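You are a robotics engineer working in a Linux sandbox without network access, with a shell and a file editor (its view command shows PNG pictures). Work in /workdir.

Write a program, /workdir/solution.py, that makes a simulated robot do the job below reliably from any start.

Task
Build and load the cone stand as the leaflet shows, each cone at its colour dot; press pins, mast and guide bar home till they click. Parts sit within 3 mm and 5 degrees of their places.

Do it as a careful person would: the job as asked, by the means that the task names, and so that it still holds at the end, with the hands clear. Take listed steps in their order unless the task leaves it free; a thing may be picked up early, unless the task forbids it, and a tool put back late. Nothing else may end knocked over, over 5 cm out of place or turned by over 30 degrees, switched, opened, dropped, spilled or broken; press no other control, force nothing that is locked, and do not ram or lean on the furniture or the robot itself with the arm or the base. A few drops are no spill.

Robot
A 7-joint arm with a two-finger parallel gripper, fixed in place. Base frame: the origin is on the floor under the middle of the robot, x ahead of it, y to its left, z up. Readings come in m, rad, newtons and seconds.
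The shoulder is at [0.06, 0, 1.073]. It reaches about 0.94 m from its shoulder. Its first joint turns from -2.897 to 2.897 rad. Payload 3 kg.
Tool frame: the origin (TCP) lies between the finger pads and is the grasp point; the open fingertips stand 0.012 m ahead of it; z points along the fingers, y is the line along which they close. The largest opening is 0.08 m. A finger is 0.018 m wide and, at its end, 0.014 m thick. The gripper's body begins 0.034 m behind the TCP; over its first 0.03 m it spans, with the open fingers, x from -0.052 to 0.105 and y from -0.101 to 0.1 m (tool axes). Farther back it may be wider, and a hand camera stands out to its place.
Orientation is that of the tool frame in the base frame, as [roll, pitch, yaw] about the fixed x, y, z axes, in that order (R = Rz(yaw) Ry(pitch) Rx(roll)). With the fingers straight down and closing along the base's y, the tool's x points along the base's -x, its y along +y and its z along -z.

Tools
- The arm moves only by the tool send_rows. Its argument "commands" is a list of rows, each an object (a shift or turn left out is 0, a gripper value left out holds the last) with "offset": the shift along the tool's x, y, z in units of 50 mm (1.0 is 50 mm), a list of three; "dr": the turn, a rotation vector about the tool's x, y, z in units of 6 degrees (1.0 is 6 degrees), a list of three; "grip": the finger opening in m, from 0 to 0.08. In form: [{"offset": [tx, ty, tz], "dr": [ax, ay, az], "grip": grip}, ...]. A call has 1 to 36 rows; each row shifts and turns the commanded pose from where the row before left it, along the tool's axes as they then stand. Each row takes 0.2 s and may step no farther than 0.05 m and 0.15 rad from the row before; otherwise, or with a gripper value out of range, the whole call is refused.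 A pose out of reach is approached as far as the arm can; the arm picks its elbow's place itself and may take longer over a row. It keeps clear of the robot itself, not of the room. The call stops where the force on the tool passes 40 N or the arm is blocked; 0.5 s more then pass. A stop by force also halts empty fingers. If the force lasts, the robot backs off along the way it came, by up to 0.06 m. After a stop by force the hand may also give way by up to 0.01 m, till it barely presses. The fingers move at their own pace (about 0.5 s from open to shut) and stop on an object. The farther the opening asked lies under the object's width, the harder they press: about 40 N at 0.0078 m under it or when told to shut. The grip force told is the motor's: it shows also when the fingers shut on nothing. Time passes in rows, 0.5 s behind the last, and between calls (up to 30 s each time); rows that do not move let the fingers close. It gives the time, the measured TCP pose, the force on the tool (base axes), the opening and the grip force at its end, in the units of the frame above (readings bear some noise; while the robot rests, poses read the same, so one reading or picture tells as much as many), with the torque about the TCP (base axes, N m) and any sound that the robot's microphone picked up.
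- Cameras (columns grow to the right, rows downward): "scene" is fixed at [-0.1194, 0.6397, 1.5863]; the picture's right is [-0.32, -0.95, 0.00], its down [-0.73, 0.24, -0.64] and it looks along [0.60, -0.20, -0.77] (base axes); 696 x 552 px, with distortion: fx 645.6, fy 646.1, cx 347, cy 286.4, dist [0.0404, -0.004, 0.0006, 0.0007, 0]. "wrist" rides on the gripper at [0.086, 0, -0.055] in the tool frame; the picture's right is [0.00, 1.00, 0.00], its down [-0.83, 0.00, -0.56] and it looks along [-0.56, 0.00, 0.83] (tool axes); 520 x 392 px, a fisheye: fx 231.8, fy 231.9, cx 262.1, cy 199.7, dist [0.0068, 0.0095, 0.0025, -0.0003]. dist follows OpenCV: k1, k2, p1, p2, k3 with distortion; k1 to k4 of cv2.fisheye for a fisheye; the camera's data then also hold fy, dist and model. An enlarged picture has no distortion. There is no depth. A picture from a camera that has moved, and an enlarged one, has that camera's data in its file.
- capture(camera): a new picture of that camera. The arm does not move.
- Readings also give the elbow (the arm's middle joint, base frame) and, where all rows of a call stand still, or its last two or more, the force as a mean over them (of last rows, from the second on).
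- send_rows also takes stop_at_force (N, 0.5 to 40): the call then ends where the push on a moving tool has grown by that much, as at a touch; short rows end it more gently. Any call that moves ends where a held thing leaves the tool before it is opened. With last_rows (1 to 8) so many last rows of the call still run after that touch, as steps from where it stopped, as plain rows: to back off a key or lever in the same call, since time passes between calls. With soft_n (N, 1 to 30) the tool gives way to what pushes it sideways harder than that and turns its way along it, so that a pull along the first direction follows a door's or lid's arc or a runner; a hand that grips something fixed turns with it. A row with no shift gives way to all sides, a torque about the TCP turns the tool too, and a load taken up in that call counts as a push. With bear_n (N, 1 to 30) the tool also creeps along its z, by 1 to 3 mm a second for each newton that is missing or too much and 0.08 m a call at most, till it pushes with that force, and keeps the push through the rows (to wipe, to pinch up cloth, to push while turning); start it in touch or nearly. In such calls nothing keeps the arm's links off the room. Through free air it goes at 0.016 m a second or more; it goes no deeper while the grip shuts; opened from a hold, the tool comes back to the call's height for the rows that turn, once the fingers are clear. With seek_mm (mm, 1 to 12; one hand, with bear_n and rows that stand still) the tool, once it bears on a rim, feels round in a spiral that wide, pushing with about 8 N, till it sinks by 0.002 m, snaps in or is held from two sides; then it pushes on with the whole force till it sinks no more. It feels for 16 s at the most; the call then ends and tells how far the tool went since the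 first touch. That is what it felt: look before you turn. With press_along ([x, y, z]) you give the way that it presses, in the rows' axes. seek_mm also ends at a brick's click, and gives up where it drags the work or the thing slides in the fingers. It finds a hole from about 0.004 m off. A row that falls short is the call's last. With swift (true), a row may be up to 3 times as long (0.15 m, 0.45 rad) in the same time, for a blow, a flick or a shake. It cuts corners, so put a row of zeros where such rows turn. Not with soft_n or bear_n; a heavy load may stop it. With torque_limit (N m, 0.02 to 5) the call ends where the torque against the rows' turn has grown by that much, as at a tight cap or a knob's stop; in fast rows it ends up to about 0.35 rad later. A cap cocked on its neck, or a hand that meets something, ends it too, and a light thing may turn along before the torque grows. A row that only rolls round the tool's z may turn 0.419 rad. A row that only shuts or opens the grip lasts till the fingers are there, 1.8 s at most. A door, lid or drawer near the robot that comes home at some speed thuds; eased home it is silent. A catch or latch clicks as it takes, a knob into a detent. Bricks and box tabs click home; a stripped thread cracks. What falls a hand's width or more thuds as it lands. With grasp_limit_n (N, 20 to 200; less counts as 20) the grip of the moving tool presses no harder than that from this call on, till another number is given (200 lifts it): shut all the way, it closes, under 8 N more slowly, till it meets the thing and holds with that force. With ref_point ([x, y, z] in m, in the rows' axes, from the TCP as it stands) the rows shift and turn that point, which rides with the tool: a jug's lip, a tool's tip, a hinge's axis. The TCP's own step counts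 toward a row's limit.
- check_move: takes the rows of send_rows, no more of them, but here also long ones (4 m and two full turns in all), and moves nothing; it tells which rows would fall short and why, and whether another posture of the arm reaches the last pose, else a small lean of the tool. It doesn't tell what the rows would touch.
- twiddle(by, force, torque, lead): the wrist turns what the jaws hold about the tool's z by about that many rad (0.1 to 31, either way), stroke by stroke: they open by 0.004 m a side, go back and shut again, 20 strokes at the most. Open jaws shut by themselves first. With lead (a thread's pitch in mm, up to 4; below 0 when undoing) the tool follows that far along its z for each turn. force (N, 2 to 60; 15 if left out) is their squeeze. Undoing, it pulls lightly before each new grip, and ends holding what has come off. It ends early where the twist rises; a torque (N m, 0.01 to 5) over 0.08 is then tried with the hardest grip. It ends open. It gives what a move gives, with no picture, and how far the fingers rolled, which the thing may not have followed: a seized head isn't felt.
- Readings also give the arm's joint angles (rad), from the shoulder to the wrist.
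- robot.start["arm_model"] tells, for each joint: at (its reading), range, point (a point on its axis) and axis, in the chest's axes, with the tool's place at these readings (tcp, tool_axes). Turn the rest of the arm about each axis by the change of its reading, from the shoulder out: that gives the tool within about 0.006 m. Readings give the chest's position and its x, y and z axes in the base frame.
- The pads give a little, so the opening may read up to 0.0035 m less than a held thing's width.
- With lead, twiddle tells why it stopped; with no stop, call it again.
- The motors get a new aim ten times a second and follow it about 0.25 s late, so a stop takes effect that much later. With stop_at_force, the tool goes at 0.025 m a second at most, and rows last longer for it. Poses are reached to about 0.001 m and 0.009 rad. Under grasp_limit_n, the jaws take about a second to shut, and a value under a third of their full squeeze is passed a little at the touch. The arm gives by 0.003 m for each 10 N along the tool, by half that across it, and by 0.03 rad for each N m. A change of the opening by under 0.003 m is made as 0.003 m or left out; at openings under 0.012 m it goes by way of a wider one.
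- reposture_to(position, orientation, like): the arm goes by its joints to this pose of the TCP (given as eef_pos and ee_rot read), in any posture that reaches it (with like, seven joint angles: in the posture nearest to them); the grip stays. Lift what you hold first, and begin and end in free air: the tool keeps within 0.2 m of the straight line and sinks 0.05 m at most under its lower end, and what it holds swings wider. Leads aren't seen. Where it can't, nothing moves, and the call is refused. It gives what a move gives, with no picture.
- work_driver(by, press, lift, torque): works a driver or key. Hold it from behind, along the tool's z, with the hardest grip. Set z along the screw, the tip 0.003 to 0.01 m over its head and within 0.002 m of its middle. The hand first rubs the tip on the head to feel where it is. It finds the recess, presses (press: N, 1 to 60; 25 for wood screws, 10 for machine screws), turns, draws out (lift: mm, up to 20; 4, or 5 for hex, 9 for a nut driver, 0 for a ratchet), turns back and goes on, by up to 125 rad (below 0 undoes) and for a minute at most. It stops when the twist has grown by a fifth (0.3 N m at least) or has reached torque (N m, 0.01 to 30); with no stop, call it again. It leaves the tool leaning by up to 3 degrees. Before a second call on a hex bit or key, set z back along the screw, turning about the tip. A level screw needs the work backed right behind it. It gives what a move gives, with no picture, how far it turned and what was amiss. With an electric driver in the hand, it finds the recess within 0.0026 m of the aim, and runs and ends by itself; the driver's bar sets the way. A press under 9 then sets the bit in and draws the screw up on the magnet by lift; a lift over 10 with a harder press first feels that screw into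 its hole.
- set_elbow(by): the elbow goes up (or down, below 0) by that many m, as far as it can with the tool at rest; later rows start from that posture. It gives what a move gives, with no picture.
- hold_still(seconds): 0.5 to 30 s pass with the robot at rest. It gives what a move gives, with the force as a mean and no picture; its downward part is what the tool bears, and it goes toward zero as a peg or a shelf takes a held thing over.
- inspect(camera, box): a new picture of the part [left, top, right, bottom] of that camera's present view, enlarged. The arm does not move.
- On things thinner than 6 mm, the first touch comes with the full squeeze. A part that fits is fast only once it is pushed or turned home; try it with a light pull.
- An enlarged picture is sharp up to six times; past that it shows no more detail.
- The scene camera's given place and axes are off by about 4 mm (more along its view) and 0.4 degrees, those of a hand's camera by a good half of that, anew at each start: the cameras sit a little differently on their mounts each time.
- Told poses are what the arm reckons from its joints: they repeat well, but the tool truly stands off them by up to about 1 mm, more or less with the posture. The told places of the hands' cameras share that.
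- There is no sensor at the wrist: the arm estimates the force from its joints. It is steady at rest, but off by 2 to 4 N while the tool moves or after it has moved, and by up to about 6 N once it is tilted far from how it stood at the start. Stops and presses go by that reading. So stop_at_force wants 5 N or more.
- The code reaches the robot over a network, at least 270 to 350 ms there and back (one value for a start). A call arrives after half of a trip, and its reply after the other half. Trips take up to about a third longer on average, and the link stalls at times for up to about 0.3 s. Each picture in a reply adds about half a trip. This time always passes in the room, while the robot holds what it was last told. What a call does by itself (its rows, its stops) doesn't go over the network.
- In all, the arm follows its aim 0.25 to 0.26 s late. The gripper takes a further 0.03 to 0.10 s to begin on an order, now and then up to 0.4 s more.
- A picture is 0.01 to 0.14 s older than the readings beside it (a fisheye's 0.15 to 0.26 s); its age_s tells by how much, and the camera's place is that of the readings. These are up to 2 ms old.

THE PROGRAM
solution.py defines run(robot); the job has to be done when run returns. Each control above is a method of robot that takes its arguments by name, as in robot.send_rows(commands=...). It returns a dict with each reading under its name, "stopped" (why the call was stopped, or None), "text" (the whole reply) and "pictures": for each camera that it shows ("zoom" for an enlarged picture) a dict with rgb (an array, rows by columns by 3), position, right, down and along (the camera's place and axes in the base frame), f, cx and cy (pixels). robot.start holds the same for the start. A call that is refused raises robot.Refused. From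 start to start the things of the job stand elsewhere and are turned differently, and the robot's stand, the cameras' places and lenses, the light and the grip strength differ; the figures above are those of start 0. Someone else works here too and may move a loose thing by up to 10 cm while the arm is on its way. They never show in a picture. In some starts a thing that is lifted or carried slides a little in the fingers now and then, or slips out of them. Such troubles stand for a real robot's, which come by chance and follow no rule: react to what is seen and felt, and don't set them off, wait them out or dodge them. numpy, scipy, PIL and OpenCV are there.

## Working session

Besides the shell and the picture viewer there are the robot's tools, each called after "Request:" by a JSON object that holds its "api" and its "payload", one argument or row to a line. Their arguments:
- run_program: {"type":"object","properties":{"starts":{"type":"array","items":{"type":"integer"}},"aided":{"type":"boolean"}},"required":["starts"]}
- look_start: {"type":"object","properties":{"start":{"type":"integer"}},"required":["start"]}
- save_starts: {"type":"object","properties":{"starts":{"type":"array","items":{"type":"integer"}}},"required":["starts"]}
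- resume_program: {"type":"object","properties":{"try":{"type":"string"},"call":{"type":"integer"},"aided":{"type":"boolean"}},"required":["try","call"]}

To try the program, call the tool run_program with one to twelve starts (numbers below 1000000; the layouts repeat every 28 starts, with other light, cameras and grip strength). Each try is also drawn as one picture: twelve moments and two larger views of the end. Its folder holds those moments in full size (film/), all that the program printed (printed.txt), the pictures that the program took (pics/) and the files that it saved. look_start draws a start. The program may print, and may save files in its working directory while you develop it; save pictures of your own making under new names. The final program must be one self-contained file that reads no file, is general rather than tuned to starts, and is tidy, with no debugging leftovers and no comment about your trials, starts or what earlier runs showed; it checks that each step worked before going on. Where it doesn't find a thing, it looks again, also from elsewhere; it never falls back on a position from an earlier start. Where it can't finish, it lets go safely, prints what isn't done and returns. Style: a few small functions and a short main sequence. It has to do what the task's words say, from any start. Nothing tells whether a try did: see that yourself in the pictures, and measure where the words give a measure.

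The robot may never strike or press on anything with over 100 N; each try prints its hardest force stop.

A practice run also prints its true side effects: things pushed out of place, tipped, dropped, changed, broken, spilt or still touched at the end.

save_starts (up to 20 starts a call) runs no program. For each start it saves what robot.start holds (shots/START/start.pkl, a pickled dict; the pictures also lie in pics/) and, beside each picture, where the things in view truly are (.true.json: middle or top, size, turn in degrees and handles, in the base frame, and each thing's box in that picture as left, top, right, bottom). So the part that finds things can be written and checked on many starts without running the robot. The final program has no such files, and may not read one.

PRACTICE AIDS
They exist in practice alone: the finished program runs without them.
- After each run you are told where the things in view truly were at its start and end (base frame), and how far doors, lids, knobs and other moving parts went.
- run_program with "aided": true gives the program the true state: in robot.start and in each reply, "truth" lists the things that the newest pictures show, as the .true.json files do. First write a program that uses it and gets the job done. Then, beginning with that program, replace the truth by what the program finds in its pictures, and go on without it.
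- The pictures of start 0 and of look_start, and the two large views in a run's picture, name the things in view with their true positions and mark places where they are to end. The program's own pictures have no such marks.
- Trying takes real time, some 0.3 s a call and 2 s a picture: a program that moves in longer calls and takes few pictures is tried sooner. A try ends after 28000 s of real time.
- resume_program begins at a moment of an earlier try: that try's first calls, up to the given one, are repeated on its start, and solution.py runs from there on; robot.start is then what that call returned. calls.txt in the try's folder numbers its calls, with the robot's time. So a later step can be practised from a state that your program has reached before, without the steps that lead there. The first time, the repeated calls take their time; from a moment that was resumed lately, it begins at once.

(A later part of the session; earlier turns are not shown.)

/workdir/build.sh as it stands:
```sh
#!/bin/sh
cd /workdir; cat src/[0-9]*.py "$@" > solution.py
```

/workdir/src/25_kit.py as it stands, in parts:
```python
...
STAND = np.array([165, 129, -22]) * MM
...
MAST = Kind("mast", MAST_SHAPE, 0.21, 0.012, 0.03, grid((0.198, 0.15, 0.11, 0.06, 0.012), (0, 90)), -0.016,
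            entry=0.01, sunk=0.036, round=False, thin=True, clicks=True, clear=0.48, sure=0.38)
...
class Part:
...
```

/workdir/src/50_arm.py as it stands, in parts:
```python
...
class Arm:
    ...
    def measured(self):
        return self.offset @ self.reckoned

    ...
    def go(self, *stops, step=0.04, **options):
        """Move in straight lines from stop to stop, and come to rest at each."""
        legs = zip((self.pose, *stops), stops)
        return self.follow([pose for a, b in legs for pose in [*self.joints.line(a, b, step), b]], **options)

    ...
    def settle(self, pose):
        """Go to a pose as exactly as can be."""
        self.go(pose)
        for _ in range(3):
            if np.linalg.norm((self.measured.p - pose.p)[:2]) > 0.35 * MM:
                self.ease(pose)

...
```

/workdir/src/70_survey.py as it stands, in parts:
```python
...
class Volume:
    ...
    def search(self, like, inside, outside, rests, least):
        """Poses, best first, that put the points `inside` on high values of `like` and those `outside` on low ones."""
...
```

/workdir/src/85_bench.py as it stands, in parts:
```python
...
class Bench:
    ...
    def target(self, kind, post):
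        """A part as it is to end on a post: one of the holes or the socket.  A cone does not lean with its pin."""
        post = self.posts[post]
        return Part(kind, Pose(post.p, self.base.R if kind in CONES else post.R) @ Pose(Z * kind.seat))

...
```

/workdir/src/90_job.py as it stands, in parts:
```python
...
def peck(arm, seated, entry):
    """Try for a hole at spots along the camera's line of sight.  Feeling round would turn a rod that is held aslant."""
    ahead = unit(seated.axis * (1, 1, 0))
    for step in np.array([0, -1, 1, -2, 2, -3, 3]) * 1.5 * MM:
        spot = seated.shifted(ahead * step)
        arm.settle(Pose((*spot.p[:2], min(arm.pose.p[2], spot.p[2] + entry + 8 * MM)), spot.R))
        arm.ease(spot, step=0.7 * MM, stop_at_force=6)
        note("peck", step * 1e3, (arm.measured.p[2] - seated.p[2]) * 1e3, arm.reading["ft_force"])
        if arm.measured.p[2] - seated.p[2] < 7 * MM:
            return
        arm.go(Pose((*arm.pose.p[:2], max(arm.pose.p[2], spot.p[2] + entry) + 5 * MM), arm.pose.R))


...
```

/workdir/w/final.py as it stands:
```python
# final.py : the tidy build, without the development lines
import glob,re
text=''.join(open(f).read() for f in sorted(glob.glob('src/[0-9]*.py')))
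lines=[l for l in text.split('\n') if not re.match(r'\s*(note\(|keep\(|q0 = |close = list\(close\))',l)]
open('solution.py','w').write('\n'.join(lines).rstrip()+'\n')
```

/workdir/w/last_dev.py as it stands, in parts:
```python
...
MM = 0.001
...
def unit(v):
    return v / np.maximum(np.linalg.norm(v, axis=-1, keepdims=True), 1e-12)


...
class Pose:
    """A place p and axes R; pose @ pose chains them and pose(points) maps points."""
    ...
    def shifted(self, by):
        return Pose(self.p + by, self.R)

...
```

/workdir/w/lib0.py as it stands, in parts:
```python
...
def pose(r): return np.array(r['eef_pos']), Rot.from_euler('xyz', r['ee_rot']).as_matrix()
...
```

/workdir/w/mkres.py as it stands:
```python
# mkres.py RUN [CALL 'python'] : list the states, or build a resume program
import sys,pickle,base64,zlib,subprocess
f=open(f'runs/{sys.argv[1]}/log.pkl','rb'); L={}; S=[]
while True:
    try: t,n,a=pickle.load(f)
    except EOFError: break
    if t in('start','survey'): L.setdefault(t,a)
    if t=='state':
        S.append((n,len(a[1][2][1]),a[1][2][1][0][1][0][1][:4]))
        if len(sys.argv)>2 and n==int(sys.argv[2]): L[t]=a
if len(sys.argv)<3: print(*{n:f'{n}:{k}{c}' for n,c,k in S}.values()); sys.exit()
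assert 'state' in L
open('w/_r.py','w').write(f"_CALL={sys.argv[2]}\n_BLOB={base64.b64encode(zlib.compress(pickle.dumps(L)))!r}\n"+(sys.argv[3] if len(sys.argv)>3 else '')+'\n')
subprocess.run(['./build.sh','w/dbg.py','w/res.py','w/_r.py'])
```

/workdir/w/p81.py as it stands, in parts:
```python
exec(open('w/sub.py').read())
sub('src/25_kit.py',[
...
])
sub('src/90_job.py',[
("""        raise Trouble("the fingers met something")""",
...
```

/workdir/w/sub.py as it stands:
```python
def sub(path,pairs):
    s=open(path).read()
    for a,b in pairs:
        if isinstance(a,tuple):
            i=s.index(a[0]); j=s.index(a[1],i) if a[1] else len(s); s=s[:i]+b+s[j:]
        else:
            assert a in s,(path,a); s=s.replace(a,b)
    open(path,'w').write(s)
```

```bash
cd /workdir; cat > w/p82.py <<'E'
exec(open('w/sub.py').read())
sub('src/90_job.py',[
("""    ahead = unit(seated.axis * (1, 1, 0))
""","""    ahead, height = unit(seated.axis * (1, 1, 0)), entry + 8 * MM
"""),
("""        arm.settle(Pose((*spot.p[:2], min(arm.pose.p[2], spot.p[2] + entry + 8 * MM)), spot.R))
""","""        arm.settle(spot.shifted(Z * height))
"""),
("""        if arm.measured.p[2] - seated.p[2] < 7 * MM:
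            return
        arm.go(Pose((*arm.pose.p[:2], max(arm.pose.p[2], spot.p[2] + entry) + 5 * MM), arm.pose.R))
""","""        if arm.measured.p[2] - spot.p[2] < 7 * MM:
            return
        height = max(arm.measured.p[2] - spot.p[2], entry) + 5 * MM
        arm.go(spot.shifted(Z * height))
"""),
])
E
python3 w/p82.py; python3 w/mkres.py 045_start168 666 'def _HOOK(b): pass'; sed -n '/^\[638\] PICK/,/^\[666\] PICK/p' runs/045_start168/notes.txt | cut -c1-120 | grep -v press
```

```text
[638] PICK mast(-0,59,89|0^133) cost 1.02 rise 0 179 0
[641] pick q 0.63 [ 0.2 -1.   0.1] 0.3262
[644] grip 0.0081 36.1 [-0.3 -0.1 -0.1]
[647] hand q 0.51 0.51 [ 0.1 -0.1 -0.1] [ 0.2 -0.5 -0.1] [ 0.1  0.  -0. ] 0.0081 35.5
[649] down 0.8 of 0.0 [-0.2  0.1] [-0.5, 0.4, 6.4] False 180 0
[658]   STOPPED stopped in row 2: the force on the tool passed its limit at 45 N (the readings are from after the stop);
[666] check q 0.68 [-0.5  0.   0.4] [ 0.  -0.2 57.3]
[666] PICK mast(-1,58,89|0^-86) cost 1.03 rise 0 180 0
```

Request:
{"api": "resume_program", "payload": {
  "try": "045_start168",
  "call": 666,
  "aided": true
}}

```text
start 168: the program ran to its end; ended at 1566 s after 143 calls; force stops 2, the hardest at 45 N; side effects: none; picture: runs/048_start168/film.png
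truly, at the start (base frame, m): felt pad middle [0.739, 0.414, 0.76], turned -45.0 degrees; cone holder middle [0.623, 0.316, 0.769], turned -141.0 degrees; overlock cone middle [0.234, 0.712, 0.804], turned -45.0 degrees; felt pad middle [0.804, 0.349, 0.76], turned -45.0 degrees; cone holder middle [0.537, 0.318, 0.769], turned 0.0 degrees; overlock cone middle [0.366, 0.667, 0.804], turned -132.0 degrees; felt pad middle [0.675, 0.35, 0.76], turned -45.0 degrees; cone holder middle [0.634, 0.25, 0.769], turned -162.0 degrees; overlock cone middle [0.236, 0.584, 0.804], turned 112.0 degrees; felt pad middle [0.74, 0.285, 0.76], turned -45.0 degrees; cone holder middle [0.46, 0.341, 0.769], turned -146.0 degrees; overlock cone middle [0.301, 0.774, 0.804], turned -45.0 degrees; spool pin middle [0.315, 0.513, 0.791], turned -45.0 degrees; spool pin middle [0.35, 0.477, 0.791], turned -45.0 degrees; spool pin middle [0.385, 0.442, 0.791], turned -45.0 degrees; spool pin middle [0.421, 0.407, 0.791], turned -45.0 degrees
truly, at the end (base frame, m): felt pad middle [0.51, 0.461, 0.775], turned -131.0 degrees; overlock cone middle [0.399, 0.572, 0.834], turned -63.0 degrees; felt pad middle [0.564, 0.406, 0.775], turned -49.0 degrees; overlock cone middle [0.454, 0.516, 0.834], turned -110.0 degrees; felt pad middle [0.454, 0.517, 0.775], turned 3.0 degrees; overlock cone middle [0.509, 0.461, 0.834], turned 82.0 degrees; felt pad middle [0.4, 0.572, 0.775], turned 20.0 degrees; overlock cone middle [0.565, 0.405, 0.834], turned -125.0 degrees; guide mast middle [0.523, 0.53, 0.86], turned -45.0 degrees; thread guide bar middle [0.523, 0.53, 0.967], turned -45.0 degrees; cone stand base middle [0.493, 0.5, 0.765], turned -45.0 degrees; cone stand kit board middle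 [0.492, 0.499, 0.757], turned -45.0 degrees
The stand is built and loaded.
```

```bash
cd /workdir; grep -v "press.*False" runs/048_start168/notes.txt | cut -c1-130
```

```text
[666] PICK mast(-1,58,89|0^-86) cost 1.03 rise 0 180 0
[669] pick q 0.63 [0.2 0.  0. ] 0.0443
[672] grip 0.0081 36.2 [-0.3  0.1 -0.1]
[675] hand q 0.52 0.52 [ 0.4  0.9 -0.1] [ 0.6  0.4 -0.1] [0.1 0.1 0. ] 0.0081 35.7
[680] down 0.6 of 0.0 [0.4 0.1] [1.1, -1.6, 4.8] False -180 0
[688]   STOPPED stopped in row 2: the force on the tool passed its limit at 41 N (the readings are from after the stop); the comma
[696] check q 0.68 [-0.1 -0.4  0.9] [-0.  -0.1 57.3]
[696] PICK mast(-0,57,90|180^85) cost 7.78 rise 0 180 60
[699] pick q 0.78 [-2.8  0.3 -0.3] 1.2939
[702] grip 0.0081 36.1 [ 0.3 -0.2  0.2]
[705] hand q 0.83 0.83 [-1.   0.1 -0.8] [-0.2  0.9  0.7] [ 0.5 -1.6  0.6] 0.0081 36.7
[712] check q 0.70 [-1.6  0.   1.1] [-1.  57.3 -0.1]
[712] PICK mast(-213,0,-16|90^91) cost 1.50 rise 9 91 10
[715] pick q 0.62 [-0.5 -1.2  0.5] 0.6719
[718] grip 0.0072 36.4 [ 0.8  0.4 -2.7]
[721] hand q 0.55 0.55 [-0.   0.8  0.1] [-0.1  0.7 -0.6] [ 0.   0.2 -0.1] 0.0072 36.1
[728] check q 0.52 [-0.1  0.7 -0.3] [-40.4 -40.6   0.6]
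[728] PICK mast(-240,30,-16|90^-135) cost 4.89 rise 12 -135 45
[731] pick q 0.45 [-1.2 -0.8  0.2] 0.6726
[734] grip 0.0074 36.3 [-0.7 -0.1 -2.7]
[737] hand q 0.53 0.53 [ 1.   0.8 -1.6] [ 1.   0.2 -1.5] [ 0.1 -0.  -0.2] 0.0074 35.5
[742] peck 0.0 25.2596 [0.9, 2.1, 2.0]
[749] peck -1.5 0.5608 [1.4, 0.6, 3.4]
[749] down 0.6 of 0.0 [ 1.1 -0.4] [1.4, 0.6, 3.4] False 180 45
[756] check q 0.45 [0.9 0.2 1.9] [-0.  -0.3 57.3]
[756] PICK mast(1,58,91|0^-100) cost 1.03 rise 0 180 0
[759] pick q 0.62 [-0.7 -0.3 -0.2] 0.4219
[762] grip 0.0081 35.4 [-0.4 -0.4 -0.3]
[765] hand q 0.49 0.49 [ 0.6  0.9 -0.8] [-1.   0.1 -0.8] [ 0.2 -0.5 -0.1] 0.0081 35.8
[767] down 2.4 of 0.0 [0.4 0.2] [-1.3, -0.3, 0.0] False 180 0
[772]   HEARD snap
[772] press [-0.  -0.9 -1.2] [-3.7, -5.4, 23.0] True
[780] check q 0.69 [ 0.2 -0.1  0.9] [-0.  -0.2 57.3]
[780] PICK guid(240,-90,-1|0^-0) cost 0.59 rise 0 0 0
[783] doubt q 0.49
[787] pick q 0.43 [ 0.4  0.2 -0.1] 0.6121
[790] grip 0.0153 36.4 [-0.1 -0.5 -0.4]
[793] hand q 0.55 0.55 [2.5 0.9 0.4] [2.4 0.9 0.4] [ 0.2 -0.2  0.2] 0.0153 36.1
[799]   STOPPED stopped in row 2: it sank and bears again, or is held from two sides; the commanded pose is now the measured one
[799] seek stopped in row 2: it sank and bears again, or is held from two sides; the commanded pose is now the measured one
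[799] down 0.9 of 0.0 [2.4 0.3] [0.3, 0.2, 0.4] False -180 0
[803]   HEARD snap
[803] press [ 0.5  0.1 -1. ] [-0.4, -1.2, 17.5] True
[808] check q 0.49 [0.3 0.4 0. ] [-0.2 -0.7 57.3]
```

```bash
cd /workdir; python3 w/mkres.py 045_start174; python3 w/mkres.py 045_start173 | tr ' ' '\n' | grep mast | tr '\n' ' '; cat > w/hook_mast.py <<'E'
def _HOOK(b):
    b.loose=[p for p in b.loose if p.kind is not MAST]
    b.suspects=[Part(MAST,b.base@Pose(STAND)),b.target(MAST,4)]; b.search()
E
python3 w/mkres.py 045_start177 468 "$(cat w/hook_mast.py)"
```

```text
18:pin18 36:pin17 52:pin16 72:pin15 92:felt14 108:felt13 125:felt12 140:felt11 156:hold10 172:hold9 187:hold8 201:hold7 214:purp6 280:purp5 296:teal4 310:red 3 323:mast2 366:mast2 388:mast2 410:mast2 432:mast2 454:mast2
585:mast2 626:mast2 669:mast2 712:mast2 755:mast2 
```

Request:
{"api": "resume_program", "payload": {
  "try": "045_start177",
  "call": 468,
  "aided": true
}}

```text
start 177: the program ran to its end; ended at 1414 s after 215 calls; force stops 0; side effects: none; picture: runs/049_start177/film.png
truly, at the start (base frame, m): felt pad middle [0.703, 0.378, 0.76], turned -45.0 degrees; cone holder middle [0.445, 0.311, 0.769], turned -45.0 degrees; overlock cone middle [0.099, 0.635, 0.804], turned -59.0 degrees; felt pad middle [0.769, 0.313, 0.76], turned -45.0 degrees; cone holder middle [0.585, 0.253, 0.769], turned 150.0 degrees; overlock cone middle [0.231, 0.687, 0.804], turned 64.0 degrees; felt pad middle [0.64, 0.315, 0.76], turned -45.0 degrees; cone holder middle [0.49, 0.261, 0.769], turned 159.0 degrees; overlock cone middle [0.247, 0.587, 0.804], turned -45.0 degrees; felt pad middle [0.705, 0.25, 0.76], turned -45.0 degrees; cone holder middle [0.681, 0.076, 0.755],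 turned -132.0 degrees; overlock cone middle [0.267, 0.771, 0.804], turned 62.0 degrees; spool pin middle [0.279, 0.477, 0.791], turned -45.0 degrees; spool pin middle [0.315, 0.442, 0.791], turned -45.0 degrees; spool pin middle [0.35, 0.407, 0.791], turned -45.0 degrees; spool pin middle [0.385, 0.371, 0.791], turned -45.0 degrees
truly, at the end (base frame, m): felt pad middle [0.529, 0.37, 0.775], turned -70.0 degrees; overlock cone middle [0.364, 0.536, 0.834], turned -72.0 degrees; felt pad middle [0.474, 0.427, 0.775], turned 21.0 degrees; overlock cone middle [0.419, 0.483, 0.834], turned 70.0 degrees; felt pad middle [0.419, 0.481, 0.775], turned -1.0 degrees; overlock cone middle [0.475, 0.427, 0.834], turned -68.0 degrees; felt pad middle [0.364, 0.537, 0.775], turned 21.0 degrees; overlock cone middle [0.53, 0.372, 0.834], turned 62.0 degrees; guide mast middle [0.487, 0.495, 0.86], turned 135.0 degrees; thread guide bar middle [0.487, 0.495, 0.967], turned -45.0 degrees; cone stand base middle [0.458, 0.465, 0.765], turned -45.0 degrees; cone stand kit board middle [0.456, 0.463, 0.757], turned -45.0 degrees
The stand is built and loaded.
```

```bash
cd /workdir; grep -v "press.*False\|grip \|pick q\|doubt" runs/049_start177/notes.txt | cut -c1-110 | head -50; python3 w/mkres.py 045_start173 585 'def _HOOK(b): pass'
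```

```text
[520] found 
      mast(165,129,83|0^0) -> mast(187,151,83|17^60) 0.08 
      mast(0,58,89|0^0) -> mast(13,29,75|14^-28) 0.18 
      mast(256,-106,-20|91^-1) -> mast(221,-98,-20|90^-0) 0.38 
      mast(-260,-186,-25|87^180) -> mast(-232,-191,-33|90^-180) 0.14 
      mast(34,92,-16|89^-172) -> mast(29,96,-17|90^-173) 0.45
[520] PUSH mast(29,96,-18|90^-173) [80. -0.  0.] [-95.2  85.4  -8. ] -90 0
[528] pushed [-8.1 84.9 -8.4] None
[582] found 
      mast(29,96,-18|90^-173) -> mast(85,94,-18|90^-171) 0.42 
      mast(109,96,-18|90^-173) -> mast(111,98,-17|90^-172) 0.51 
      mast(242,-106,-20|90^-0) -> mast(223,-90,-1|90^-0) 0.56 
      mast(147,102,-23|89^-172) -> mast(150,103,-17|90^-171) 0.50 
      mast(517,363,86|79^-151) -> mast(517,398,72|84^-164) 0.22
[582] PICK mast(111,98,-18|90^-172) cost 4.06 rise 11 8 10
[592] hand q 0.69 0.69 [-0.3  0.4  0.4] [-0.3  0.5  0.4] [ 0.3 -0.1 -0.3] 0.011 45.5
[599] check q 0.52 [-1.3 -0.6  2.3] [-40.5 -40.6  -0.5]
[599] PICK mast(-241,59,-18|90^-135) cost 6.12 rise 13 -135 50
[610] hand q 0.56 0.56 [-0.4  0.3  1.5] [ 0.1 -0.7  1.1] [ 0.3  0.2 -0.1] 0.011 44.7
[613] peck 0.0 25.7504 [2.2, -2.1, 1.3]
[617] peck -1.5 25.6492 [2.3, -0.8, 2.4]
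[620] peck 1.5 25.6516 [2.5, -2.7, 1.3]
[623] peck -3.0 25.9481 [1.8, -2.8, 2.2]
[627] peck 3.0 2.9519 [2.6, -3.0, 1.1]
[627] down 3.0 of 0.0 [-0.8  3.6] [2.6, -3.0, 1.1] False 90 40
[634] check q 0.48 [-0.2 -0.1  1.4] [-0.1 -0.6 57.3]
[634] PICK mast(-0,57,90|1^-95) cost 1.43 rise 0 -180 1
[643] hand q 0.60 0.60 [ 1.3  0.4 -0.7] [-0.1  0.1 -0.7] [ 0.1 -0.4  0.1] 0.008 45.2
[646] down 2.0 of 0.0 [-0.7  1. ] [1.6, -1.9, 0.7] False -180 1
[649]   HEARD snap
[649] press [ 1.1 -1.  -1.2] [2.1, -4.3, 12.4] True
[657] check q 0.73 [-0.2 -0.   0.4] [ 0.1 -0.1 57.3]
[657] PICK guid(240,-90,-1|0^0) cost 0.59 rise 0 0 0
[670] hand q 0.46 0.46 [-0.6  0.4  0.4] [-0.7  0.4  0.4] [-0.1 -0.2 -0.2] 0.0153 44.8
[673] down 0.5 of 0.0 [-0.3  0.5] [-0.9, -2.1, 3.8] False 180 0
[677]   HEARD snap
[677] press [-0.3  0.3 -1.4] [-3.5, -5.2, 21.7] True
[682] check q 0.40 [ 0.4  0.4 -0.3] [-0.2 -0.4 57.3]
```

Request:
{"api": "resume_program", "payload": {
  "try": "045_start173",
  "call": 585,
  "aided": true
}}

```text
start 173: the program ran to its end; ended at 1407 s after 129 calls; force stops 0; side effects: none; picture: runs/050_start173/film.png
truly, at the start (base frame, m): felt pad middle [0.703, 0.449, 0.76], turned -45.0 degrees; cone holder middle [0.486, 0.353, 0.769], turned 55.0 degrees; overlock cone middle [0.15, 0.636, 0.804], turned 92.0 degrees; felt pad middle [0.769, 0.384, 0.76], turned -45.0 degrees; cone holder middle [0.682, 0.526, 0.769], turned -67.0 degrees; overlock cone middle [0.332, 0.743, 0.804], turned -45.0 degrees; felt pad middle [0.64, 0.385, 0.76], turned -45.0 degrees; cone holder middle [0.565, 0.312, 0.769], turned -171.0 degrees; overlock cone middle [0.257, 0.684, 0.804], turned -46.0 degrees; felt pad middle [0.705, 0.32, 0.76], turned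 -45.0 degrees; cone holder middle [0.415, 0.404, 0.769], turned 82.0 degrees; overlock cone middle [0.225, 0.766, 0.804], turned -52.0 degrees; spool pin middle [0.279, 0.548, 0.791], turned -45.0 degrees; spool pin middle [0.315, 0.513, 0.791], turned -45.0 degrees; spool pin middle [0.35, 0.477, 0.791], turned -45.0 degrees; spool pin middle [0.385, 0.442, 0.791], turned -45.0 degrees
truly, at the end (base frame, m): felt pad middle [0.528, 0.441, 0.775], turned -108.0 degrees; overlock cone middle [0.364, 0.606, 0.834], turned 77.0 degrees; felt pad middle [0.474, 0.496, 0.775], turned 34.0 degrees; overlock cone middle [0.419, 0.553, 0.834], turned -27.0 degrees; felt pad middle [0.419, 0.552, 0.775], turned -9.0 degrees; overlock cone middle [0.474, 0.496, 0.834], turned -77.0 degrees; felt pad middle [0.363, 0.607, 0.775], turned 33.0 degrees; overlock cone middle [0.529, 0.441, 0.834], turned -131.0 degrees; guide mast middle [0.487, 0.565, 0.86], turned 135.0 degrees; thread guide bar middle [0.487, 0.565, 0.967], turned -45.0 degrees; cone stand base middle [0.458, 0.536, 0.765], turned -45.0 degrees; cone stand kit board middle [0.456, 0.534, 0.757], turned -45.0 degrees
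The stand is built and loaded.
```

```bash
cd /workdir; grep -v "press.*False\|grip \|pick q\|doubt" runs/050_start173/notes.txt | cut -c1-110 | grep "PICK\|peck\|TROUBLE\|PUSH"; python3 w/final.py; wc -l solution.py; awk 'length>125 {print FILENAME": "FNR": "length}' solution.py | wc -l; awk 'length>128 {print FNR": "$0}' solution.py; grep -n "tell(\|traceback\|note(\|keep(" solution.py; python3 -c "import solution"
```

```text
[585] PICK guid(242,-90,-1|0^-0) cost 0.10 rise 0 0 0
[605] PICK mast(185,-26,-16|90^-103) cost 7.66 rise 12 -103 30
[621] peck 0.0 26.7657 [-0.1, 1.7, 1.2]
[627] peck -1.5 26.9655 [-1.5, 1.5, 1.5]
[630] peck 1.5 26.9665 [-1.6, 0.2, 1.7]
[633] peck -3.0 26.9659 [-1.0, 0.6, 0.9]
[639] peck 3.0 26.8672 [0.3, 1.6, 1.0]
[642] peck -4.5 27.0659 [0.1, 1.4, 0.9]
[645] peck 4.5 27.0669 [-0.8, 1.2, 0.7]
[655] peck 0.0 2.7147 [-3.1, 2.0, 2.9]
[662] PICK mast(-0,58,90|0^161) cost 1.01 rise 0 -180 0
[687] PICK guid(-300,0,-1|0^90) cost 0.52 rise 0 90 0
1680 solution.py
10
632:             self.reading = self.robot.reposture_to(position=self.reading["eef_pos"], orientation=self.reading["ee_rot"], like=like)
1094:             if (np.abs(spot(skin[::20])[:, :2]) < (0.39, 0.15)).all() and relief.lift(relief.base(spot(body)), margin * MM) < MM:
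1103:         out, home = ([end, Pose(end.p, facing(yaw_of(end.R)))][:1 + straighten] for end, straighten in ((start, first), (goal, last)))
1570:     relief, along, flat = bench.relief(without=[part, *without]), unit((part.core[-1] - part.core[0]) * (1, 1, 0)), part.kind in (PAD, HOLDER)
```

Request:
{"api": "run_program", "payload": {
  "starts": [196,197,199,200,202,203]
}}

```text
start 196: the program ran to its end; ended at 729 s after 365 calls; force stops 0; side effects: none; picture: runs/051_start196/film.png
truly, at the start (base frame, m): felt pad middle [0.739, 0.414, 0.76], turned -45.0 degrees; cone holder middle [0.623, 0.316, 0.769], turned -141.0 degrees; overlock cone middle [0.234, 0.712, 0.804], turned -45.0 degrees; felt pad middle [0.804, 0.349, 0.76], turned -45.0 degrees; cone holder middle [0.537, 0.318, 0.769], turned 0.0 degrees; overlock cone middle [0.365, 0.667, 0.804], turned -132.0 degrees; felt pad middle [0.675, 0.35, 0.76], turned -45.0 degrees; cone holder middle [0.634, 0.25, 0.769], turned -162.0 degrees; overlock cone middle [0.236, 0.584, 0.804], turned 112.0 degrees; felt pad middle [0.74, 0.285, 0.76], turned -45.0 degrees; cone holder middle [0.46, 0.341, 0.769], turned -146.0 degrees; overlock cone middle [0.3, 0.774, 0.804], turned -45.0 degrees; spool pin middle [0.315, 0.513, 0.791], turned -45.0 degrees; spool pin middle [0.35, 0.477, 0.791], turned -45.0 degrees; spool pin middle [0.385, 0.442, 0.791], turned -45.0 degrees; spool pin middle [0.421, 0.407, 0.791], turned -45.0 degrees
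truly, at the end (base frame, m): felt pad middle [0.564, 0.406, 0.775], turned -66.0 degrees; overlock cone middle [0.399, 0.572, 0.834], turned -54.0 degrees; felt pad middle [0.51, 0.462, 0.775], turned 24.0 degrees; overlock cone middle [0.455, 0.516, 0.834], turned -100.0 degrees; felt pad middle [0.455, 0.516, 0.775], turned -7.0 degrees; overlock cone middle [0.51, 0.461, 0.834], turned 85.0 degrees; felt pad middle [0.398, 0.571, 0.775], turned 8.0 degrees; overlock cone middle [0.566, 0.406, 0.834], turned -40.0 degrees; guide mast middle [0.523, 0.53, 0.86], turned -45.0 degrees; thread guide bar middle [0.523, 0.53, 0.967], turned -45.0 degrees; cone stand base middle [0.493, 0.501, 0.765], turned -45.0 degrees; cone stand kit board middle [0.491, 0.499, 0.757], turned -45.0 degrees
The stand is built and loaded.

start 197: the program ran to its end; ended at 1330 s after 640 calls; force stops 1, the hardest at 44 N; side effects: none; picture: runs/051_start197/film.png
truly, at the start (base frame, m): felt pad middle [0.739, 0.414, 0.76], turned -45.0 degrees; cone holder middle [0.453, 0.374, 0.769], turned -165.0 degrees; overlock cone middle [0.215, 0.735, 0.804], turned -110.0 degrees; felt pad middle [0.804, 0.349, 0.76], turned -45.0 degrees; cone holder middle [0.511, 0.332, 0.769], turned -148.0 degrees; overlock cone middle [0.366, 0.73, 0.804], turned 131.0 degrees; felt pad middle [0.675, 0.35, 0.76], turned -45.0 degrees; cone holder middle [0.632, 0.277, 0.769], turned 80.0 degrees; overlock cone middle [0.318, 0.663, 0.804], turned -136.0 degrees; felt pad middle [0.74, 0.285, 0.76], turned -45.0 degrees; cone holder middle [0.654, 0.155, 0.769], turned 75.0 degrees; overlock cone middle [0.344, 0.854, 0.804], turned -123.0 degrees; spool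 pin middle [0.315, 0.513, 0.791], turned -45.0 degrees; spool pin middle [0.35, 0.477, 0.791], turned -45.0 degrees; spool pin middle [0.385, 0.442, 0.791], turned -45.0 degrees; spool pin middle [0.421, 0.407, 0.791], turned -45.0 degrees
truly, at the end (base frame, m): felt pad middle [0.51, 0.461, 0.775], turned -135.0 degrees; overlock cone middle [0.398, 0.572, 0.834], turned -128.0 degrees; felt pad middle [0.565, 0.406, 0.775], turned 12.0 degrees; overlock cone middle [0.454, 0.517, 0.834], turned 160.0 degrees; felt pad middle [0.454, 0.516, 0.775], turned -10.0 degrees; overlock cone middle [0.509, 0.462, 0.834], turned -161.0 degrees; felt pad middle [0.398, 0.572, 0.775], turned 17.0 degrees; overlock cone middle [0.564, 0.406, 0.834], turned -56.0 degrees; guide mast middle [0.523, 0.53, 0.86], turned -44.0 degrees; thread guide bar middle [0.501, 0.519, 0.785], turned -45.0 degrees; cone stand base middle [0.493, 0.501, 0.765], turned -45.0 degrees; cone stand kit board middle [0.491, 0.499, 0.757], turned -45.0 degrees
Stopped (guide bar: it is not where it was put; it is not in sight and within reach). Not fitted: guide bar

start 199: the program ran to its end; ended at 1434 s after 724 calls; force stops 0; side effects: none; picture: runs/051_start199/film.png
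truly, at the start (base frame, m): felt pad middle [0.704, 0.378, 0.76], turned -45.0 degrees; cone holder middle [0.486, 0.276, 0.769], turned 11.0 degrees; overlock cone middle [0.129, 0.667, 0.804], turned 50.0 degrees; felt pad middle [0.769, 0.313, 0.76], turned -45.0 degrees; cone holder middle [0.584, 0.222, 0.769], turned -120.0 degrees; overlock cone middle [0.302, 0.646, 0.804], turned -48.0 degrees; felt pad middle [0.64, 0.315, 0.76], turned -45.0 degrees; cone holder middle [0.559, 0.295, 0.769], turned 137.0 degrees; overlock cone middle [0.2, 0.535, 0.804], turned 152.0 degrees; felt pad middle [0.705, 0.25, 0.76], turned -45.0 degrees; cone holder middle [0.535, 0.139, 0.765], turned -56.0 degrees; overlock cone middle [0.258, 0.786, 0.804], turned 133.0 degrees; spool pin middle [0.279, 0.477, 0.791], turned -45.0 degrees; spool pin middle [0.315, 0.442, 0.791], turned -45.0 degrees; spool pin middle [0.35, 0.407, 0.791], turned -45.0 degrees; spool pin middle [0.385, 0.371, 0.791], turned -45.0 degrees
truly, at the end (base frame, m): felt pad middle [0.529, 0.37, 0.775], turned -64.0 degrees; overlock cone middle [0.365, 0.538, 0.834], turned 28.0 degrees; felt pad middle [0.474, 0.426, 0.775], turned 27.0 degrees; overlock cone middle [0.419, 0.482, 0.834], turned -20.0 degrees; felt pad middle [0.419, 0.481, 0.775], turned 4.0 degrees; overlock cone middle [0.475, 0.426, 0.834], turned 128.0 degrees; felt pad middle [0.364, 0.536, 0.775], turned 7.0 degrees; overlock cone middle [0.531, 0.371, 0.834], turned 62.0 degrees; guide mast middle [0.647, 0.485, 0.753], turned 33.0 degrees; thread guide bar middle [0.553, 0.22, 0.767], turned 135.0 degrees; cone stand base middle [0.458, 0.465, 0.765], turned -45.0 degrees; cone stand kit board middle [0.456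, 0.463, 0.757], turned -45.0 degrees
Stopped (mast: it does not go in; it is not in sight and within reach). Not fitted: mast, guide bar

start 200: the program ran to its end; ended at 742 s after 390 calls; force stops 0; side effects: none; picture: runs/051_start200/film.png
truly, at the start (base frame, m): felt pad middle [0.598, 0.414, 0.76], turned -45.0 degrees; cone holder middle [0.314, 0.365, 0.769], turned 27.0 degrees; overlock cone middle [0.119, 0.735, 0.804], turned 65.0 degrees; felt pad middle [0.663, 0.349, 0.76], turned -45.0 degrees; cone holder middle [0.403, 0.304, 0.769], turned -45.0 degrees; overlock cone middle [0.226, 0.707, 0.804], turned -45.0 degrees; felt pad middle [0.534, 0.35, 0.76], turned -45.0 degrees; cone holder middle [0.512, 0.239, 0.769], turned 116.0 degrees; overlock cone middle [0.159, 0.6, 0.804], turned -140.0 degrees; felt pad middle [0.599, 0.285, 0.76], turned -45.0 degrees; cone holder middle [0.51, 0.124, 0.769], turned -92.0 degrees; overlock cone middle [0.25, 0.813, 0.804], turned 25.0 degrees; spool pin middle [0.173, 0.513, 0.791], turned -45.0 degrees; spool pin middle [0.209, 0.477, 0.791], turned -45.0 degrees; spool pin middle [0.244, 0.442, 0.791], turned -45.0 degrees; spool pin middle [0.279, 0.407, 0.791], turned -45.0 degrees
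truly, at the end (base frame, m): felt pad middle [0.423, 0.406, 0.775], turned 29.0 degrees; overlock cone middle [0.258, 0.571, 0.834], turned 55.0 degrees; felt pad middle [0.368, 0.461, 0.775], turned 42.0 degrees; overlock cone middle [0.313, 0.517, 0.834], turned -25.0 degrees; felt pad middle [0.312, 0.516, 0.775], turned -2.0 degrees; overlock cone middle [0.368, 0.461, 0.834], turned -160.0 degrees; felt pad middle [0.258, 0.572, 0.775], turned 34.0 degrees; cone holder middle [0.368, 0.461, 0.799], turned -57.0 degrees; overlock cone middle [0.423, 0.407, 0.834], turned 31.0 degrees; guide mast middle [0.381, 0.53, 0.86], turned 135.0 degrees; thread guide bar middle [0.381, 0.53, 0.967], turned -45.0 degrees; cone stand base middle [0.352, 0.5, 0.765], turned -45.0 degrees; cone stand kit board middle [0.35, 0.499, 0.757], turned -45.0 degrees
The stand is built and loaded.

start 202: the program ran to its end; ended at 662 s after 342 calls; force stops 0; side effects: none; picture: runs/051_start202/film.png
truly, at the start (base frame, m): felt pad middle [0.633, 0.378, 0.76], turned -45.0 degrees; cone holder middle [0.39, 0.32, 0.769], turned 26.0 degrees; overlock cone middle [0.058, 0.676, 0.804], turned -55.0 degrees; felt pad middle [0.698, 0.313, 0.76], turned -45.0 degrees; cone holder middle [0.543, 0.253, 0.769], turned 58.0 degrees; overlock cone middle [0.211, 0.625, 0.804], turned -48.0 degrees; felt pad middle [0.569, 0.315, 0.76], turned -45.0 degrees; cone holder middle [0.426, 0.269, 0.769], turned 156.0 degrees; overlock cone middle [0.153, 0.534, 0.804], turned 54.0 degrees; felt pad middle [0.634, 0.25, 0.76], turned -45.0 degrees; cone holder middle [0.549, 0.088, 0.769], turned 56.0 degrees; overlock cone middle [0.223, 0.795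, 0.804], turned -35.0 degrees; spool pin middle [0.209, 0.477, 0.791], turned -45.0 degrees; spool pin middle [0.244, 0.442, 0.791], turned -45.0 degrees; spool pin middle [0.279, 0.407, 0.791], turned -45.0 degrees; spool pin middle [0.315, 0.371, 0.791], turned -45.0 degrees
truly, at the end (base frame, m): felt pad middle [0.459, 0.371, 0.775], turned -167.0 degrees; overlock cone middle [0.292, 0.536, 0.834], turned -54.0 degrees; felt pad middle [0.403, 0.427, 0.775], turned 22.0 degrees; overlock cone middle [0.347, 0.481, 0.834], turned -60.0 degrees; felt pad middle [0.348, 0.481, 0.775], turned -3.0 degrees; overlock cone middle [0.402, 0.426, 0.834], turned 56.0 degrees; felt pad middle [0.292, 0.536, 0.775], turned 13.0 degrees; overlock cone middle [0.459, 0.37, 0.834], turned -34.0 degrees; guide mast middle [0.416, 0.494, 0.86], turned 135.0 degrees; thread guide bar middle [0.416, 0.494, 0.967], turned -44.0 degrees; cone stand base middle [0.387, 0.465, 0.765], turned -45.0 degrees; cone stand kit board middle [0.385, 0.463, 0.757], turned -45.0 degrees
The stand is built and loaded.

start 203: the program ran to its end; ended at 688 s after 358 calls; force stops 0; side effects: none; picture: runs/051_start203/film.png
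truly, at the start (base frame, m): felt pad middle [0.668, 0.414, 0.76], turned -45.0 degrees; cone holder middle [0.39, 0.37, 0.769], turned -83.0 degrees; overlock cone middle [0.086, 0.691, 0.804], turned 13.0 degrees; felt pad middle [0.733, 0.349, 0.76], turned -45.0 degrees; cone holder middle [0.45, 0.314, 0.769], turned -73.0 degrees; overlock cone middle [0.299, 0.814, 0.804], turned -29.0 degrees; felt pad middle [0.605, 0.35, 0.76], turned -45.0 degrees; cone holder middle [0.562, 0.26, 0.769], turned -3.0 degrees; overlock cone middle [0.222, 0.659, 0.804], turned -22.0 degrees; felt pad middle [0.67, 0.285, 0.76], turned -45.0 degrees; cone holder middle [0.469, 0.248, 0.769], turned 58.0 degrees; overlock cone middle [0.169, 0.781, 0.804], turned -5.0 degrees; spool pin middle [0.244, 0.513, 0.791], turned -45.0 degrees; spool pin middle [0.279, 0.477, 0.791], turned -45.0 degrees; spool pin middle [0.315, 0.442, 0.791], turned -45.0 degrees; spool pin middle [0.35, 0.407, 0.791], turned -45.0 degrees
truly, at the end (base frame, m): felt pad middle [0.494, 0.405, 0.775], turned -172.0 degrees; overlock cone middle [0.329, 0.572, 0.834], turned -10.0 degrees; felt pad middle [0.439, 0.461, 0.775], turned 25.0 degrees; overlock cone middle [0.382, 0.516, 0.834], turned -17.0 degrees; felt pad middle [0.384, 0.516, 0.775], turned -1.0 degrees; overlock cone middle [0.438, 0.461, 0.834], turned -57.0 degrees; felt pad middle [0.328, 0.572, 0.775], turned 6.0 degrees; overlock cone middle [0.493, 0.406, 0.834], turned -20.0 degrees; guide mast middle [0.452, 0.53, 0.86], turned 135.0 degrees; thread guide bar middle [0.452, 0.53, 0.967], turned -45.0 degrees; cone stand base middle [0.423, 0.5, 0.765], turned -45.0 degrees; cone stand kit board middle [0.421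, 0.499, 0.757], turned -45.0 degrees
The stand is built and loaded.
```

```bash
cd /workdir; ls runs/051_start197 runs/051_start197/film; ls runs/051_start197/pics | wc -l; sed -n '1,3p;330,333p' runs/051_start197/calls.txt | cut -c1-250; grep -n -i "left the\|thud\|snap\|limit" runs/051_start197/calls.txt | cut -c1-160 | tail
```

```text
runs/051_start197:
calls.txt
film
film.png
pics
printed.txt
solution.py

runs/051_start197/film:
00_0s.png
01_44s.png
02_93s.png
03_132s.png
04_192s.png
05_275s.png
06_428s.png
07_593s.png
08_737s.png
09_934s.png
10_1152s.png
11_1330s.png
520
1 4.7 s send_rows
2 5.0 s capture
3 5.4 s inspect
330 601.9 s send_rows
331 603.1 s send_rows
332 604.3 s send_rows
333 605.5 s send_rows
```

View /workdir/runs/051_start197/film.png

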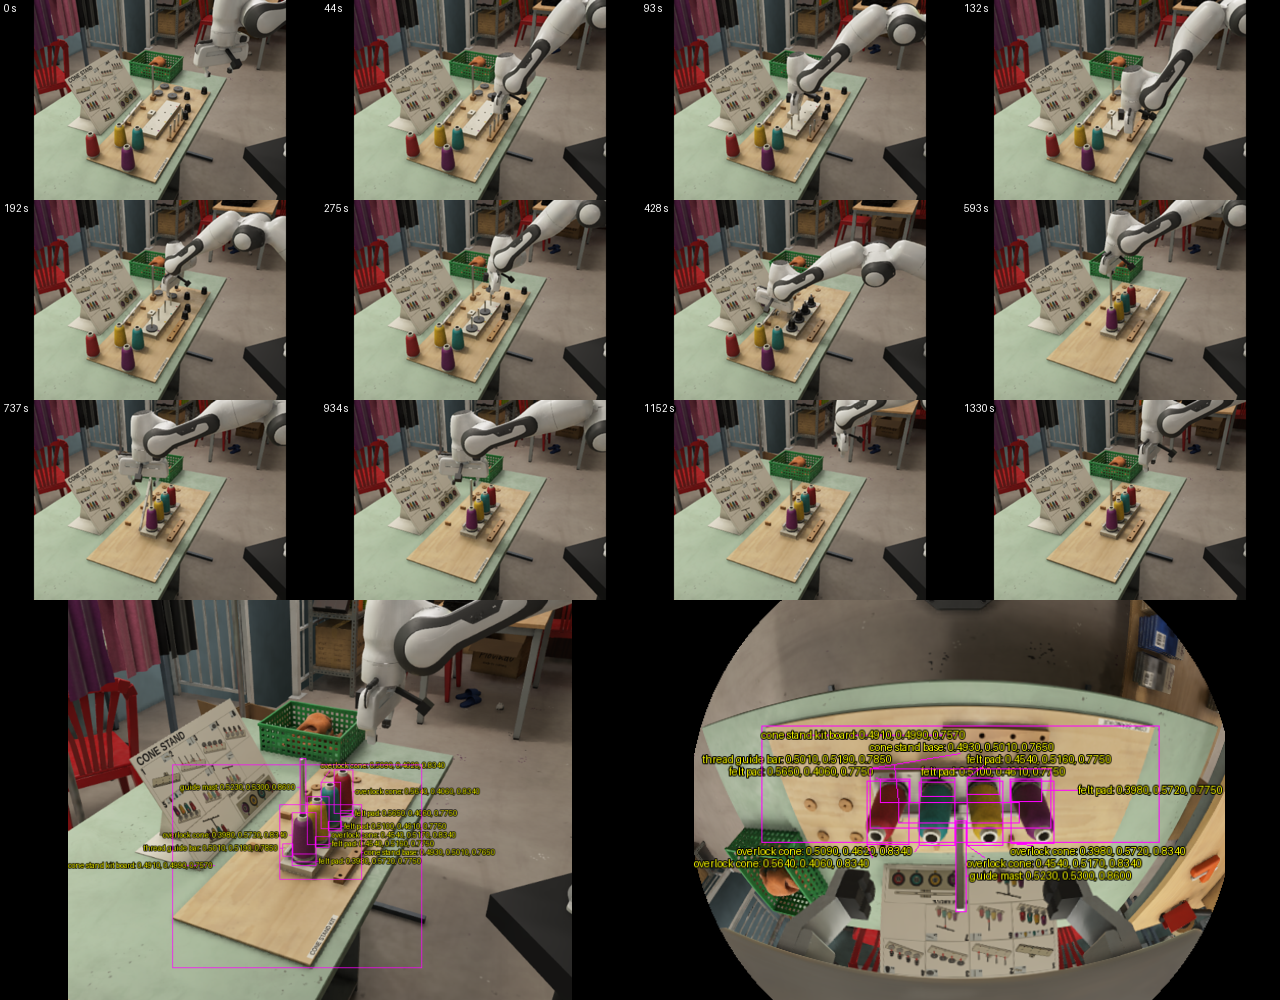

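```bash
cd /workdir; ls; ls runs | tail -20; wc -l src/*; cat runs/051_start199/printed.txt; cat runs/051_start197/printed.txt
```

```text
build.sh
old
pics
runs
shots
solution.py
src
start0
w
044_start152
045_start168
045_start170
045_start172
045_start173
045_start174
045_start177
045_start178
045_start181
046_start172
047_start177
048_start168
049_start177
050_start173
051_start196
051_start197
051_start199
051_start200
051_start202
051_start203
   82 src/10_head.py
   57 src/20_shapes.py
  146 src/25_kit.py
   63 src/30_camera.py
  117 src/40_fit.py
  204 src/50_arm.py
   68 src/60_base.py
  216 src/70_survey.py
  162 src/80_plan.py
  158 src/85_bench.py
  434 src/90_job.py
 1707 total
Stopped (mast: it does not go in; it is not in sight and within reach). Not fitted: mast, guide bar
Stopped (guide bar: it is not where it was put; it is not in sight and within reach). Not fitted: guide bar
```

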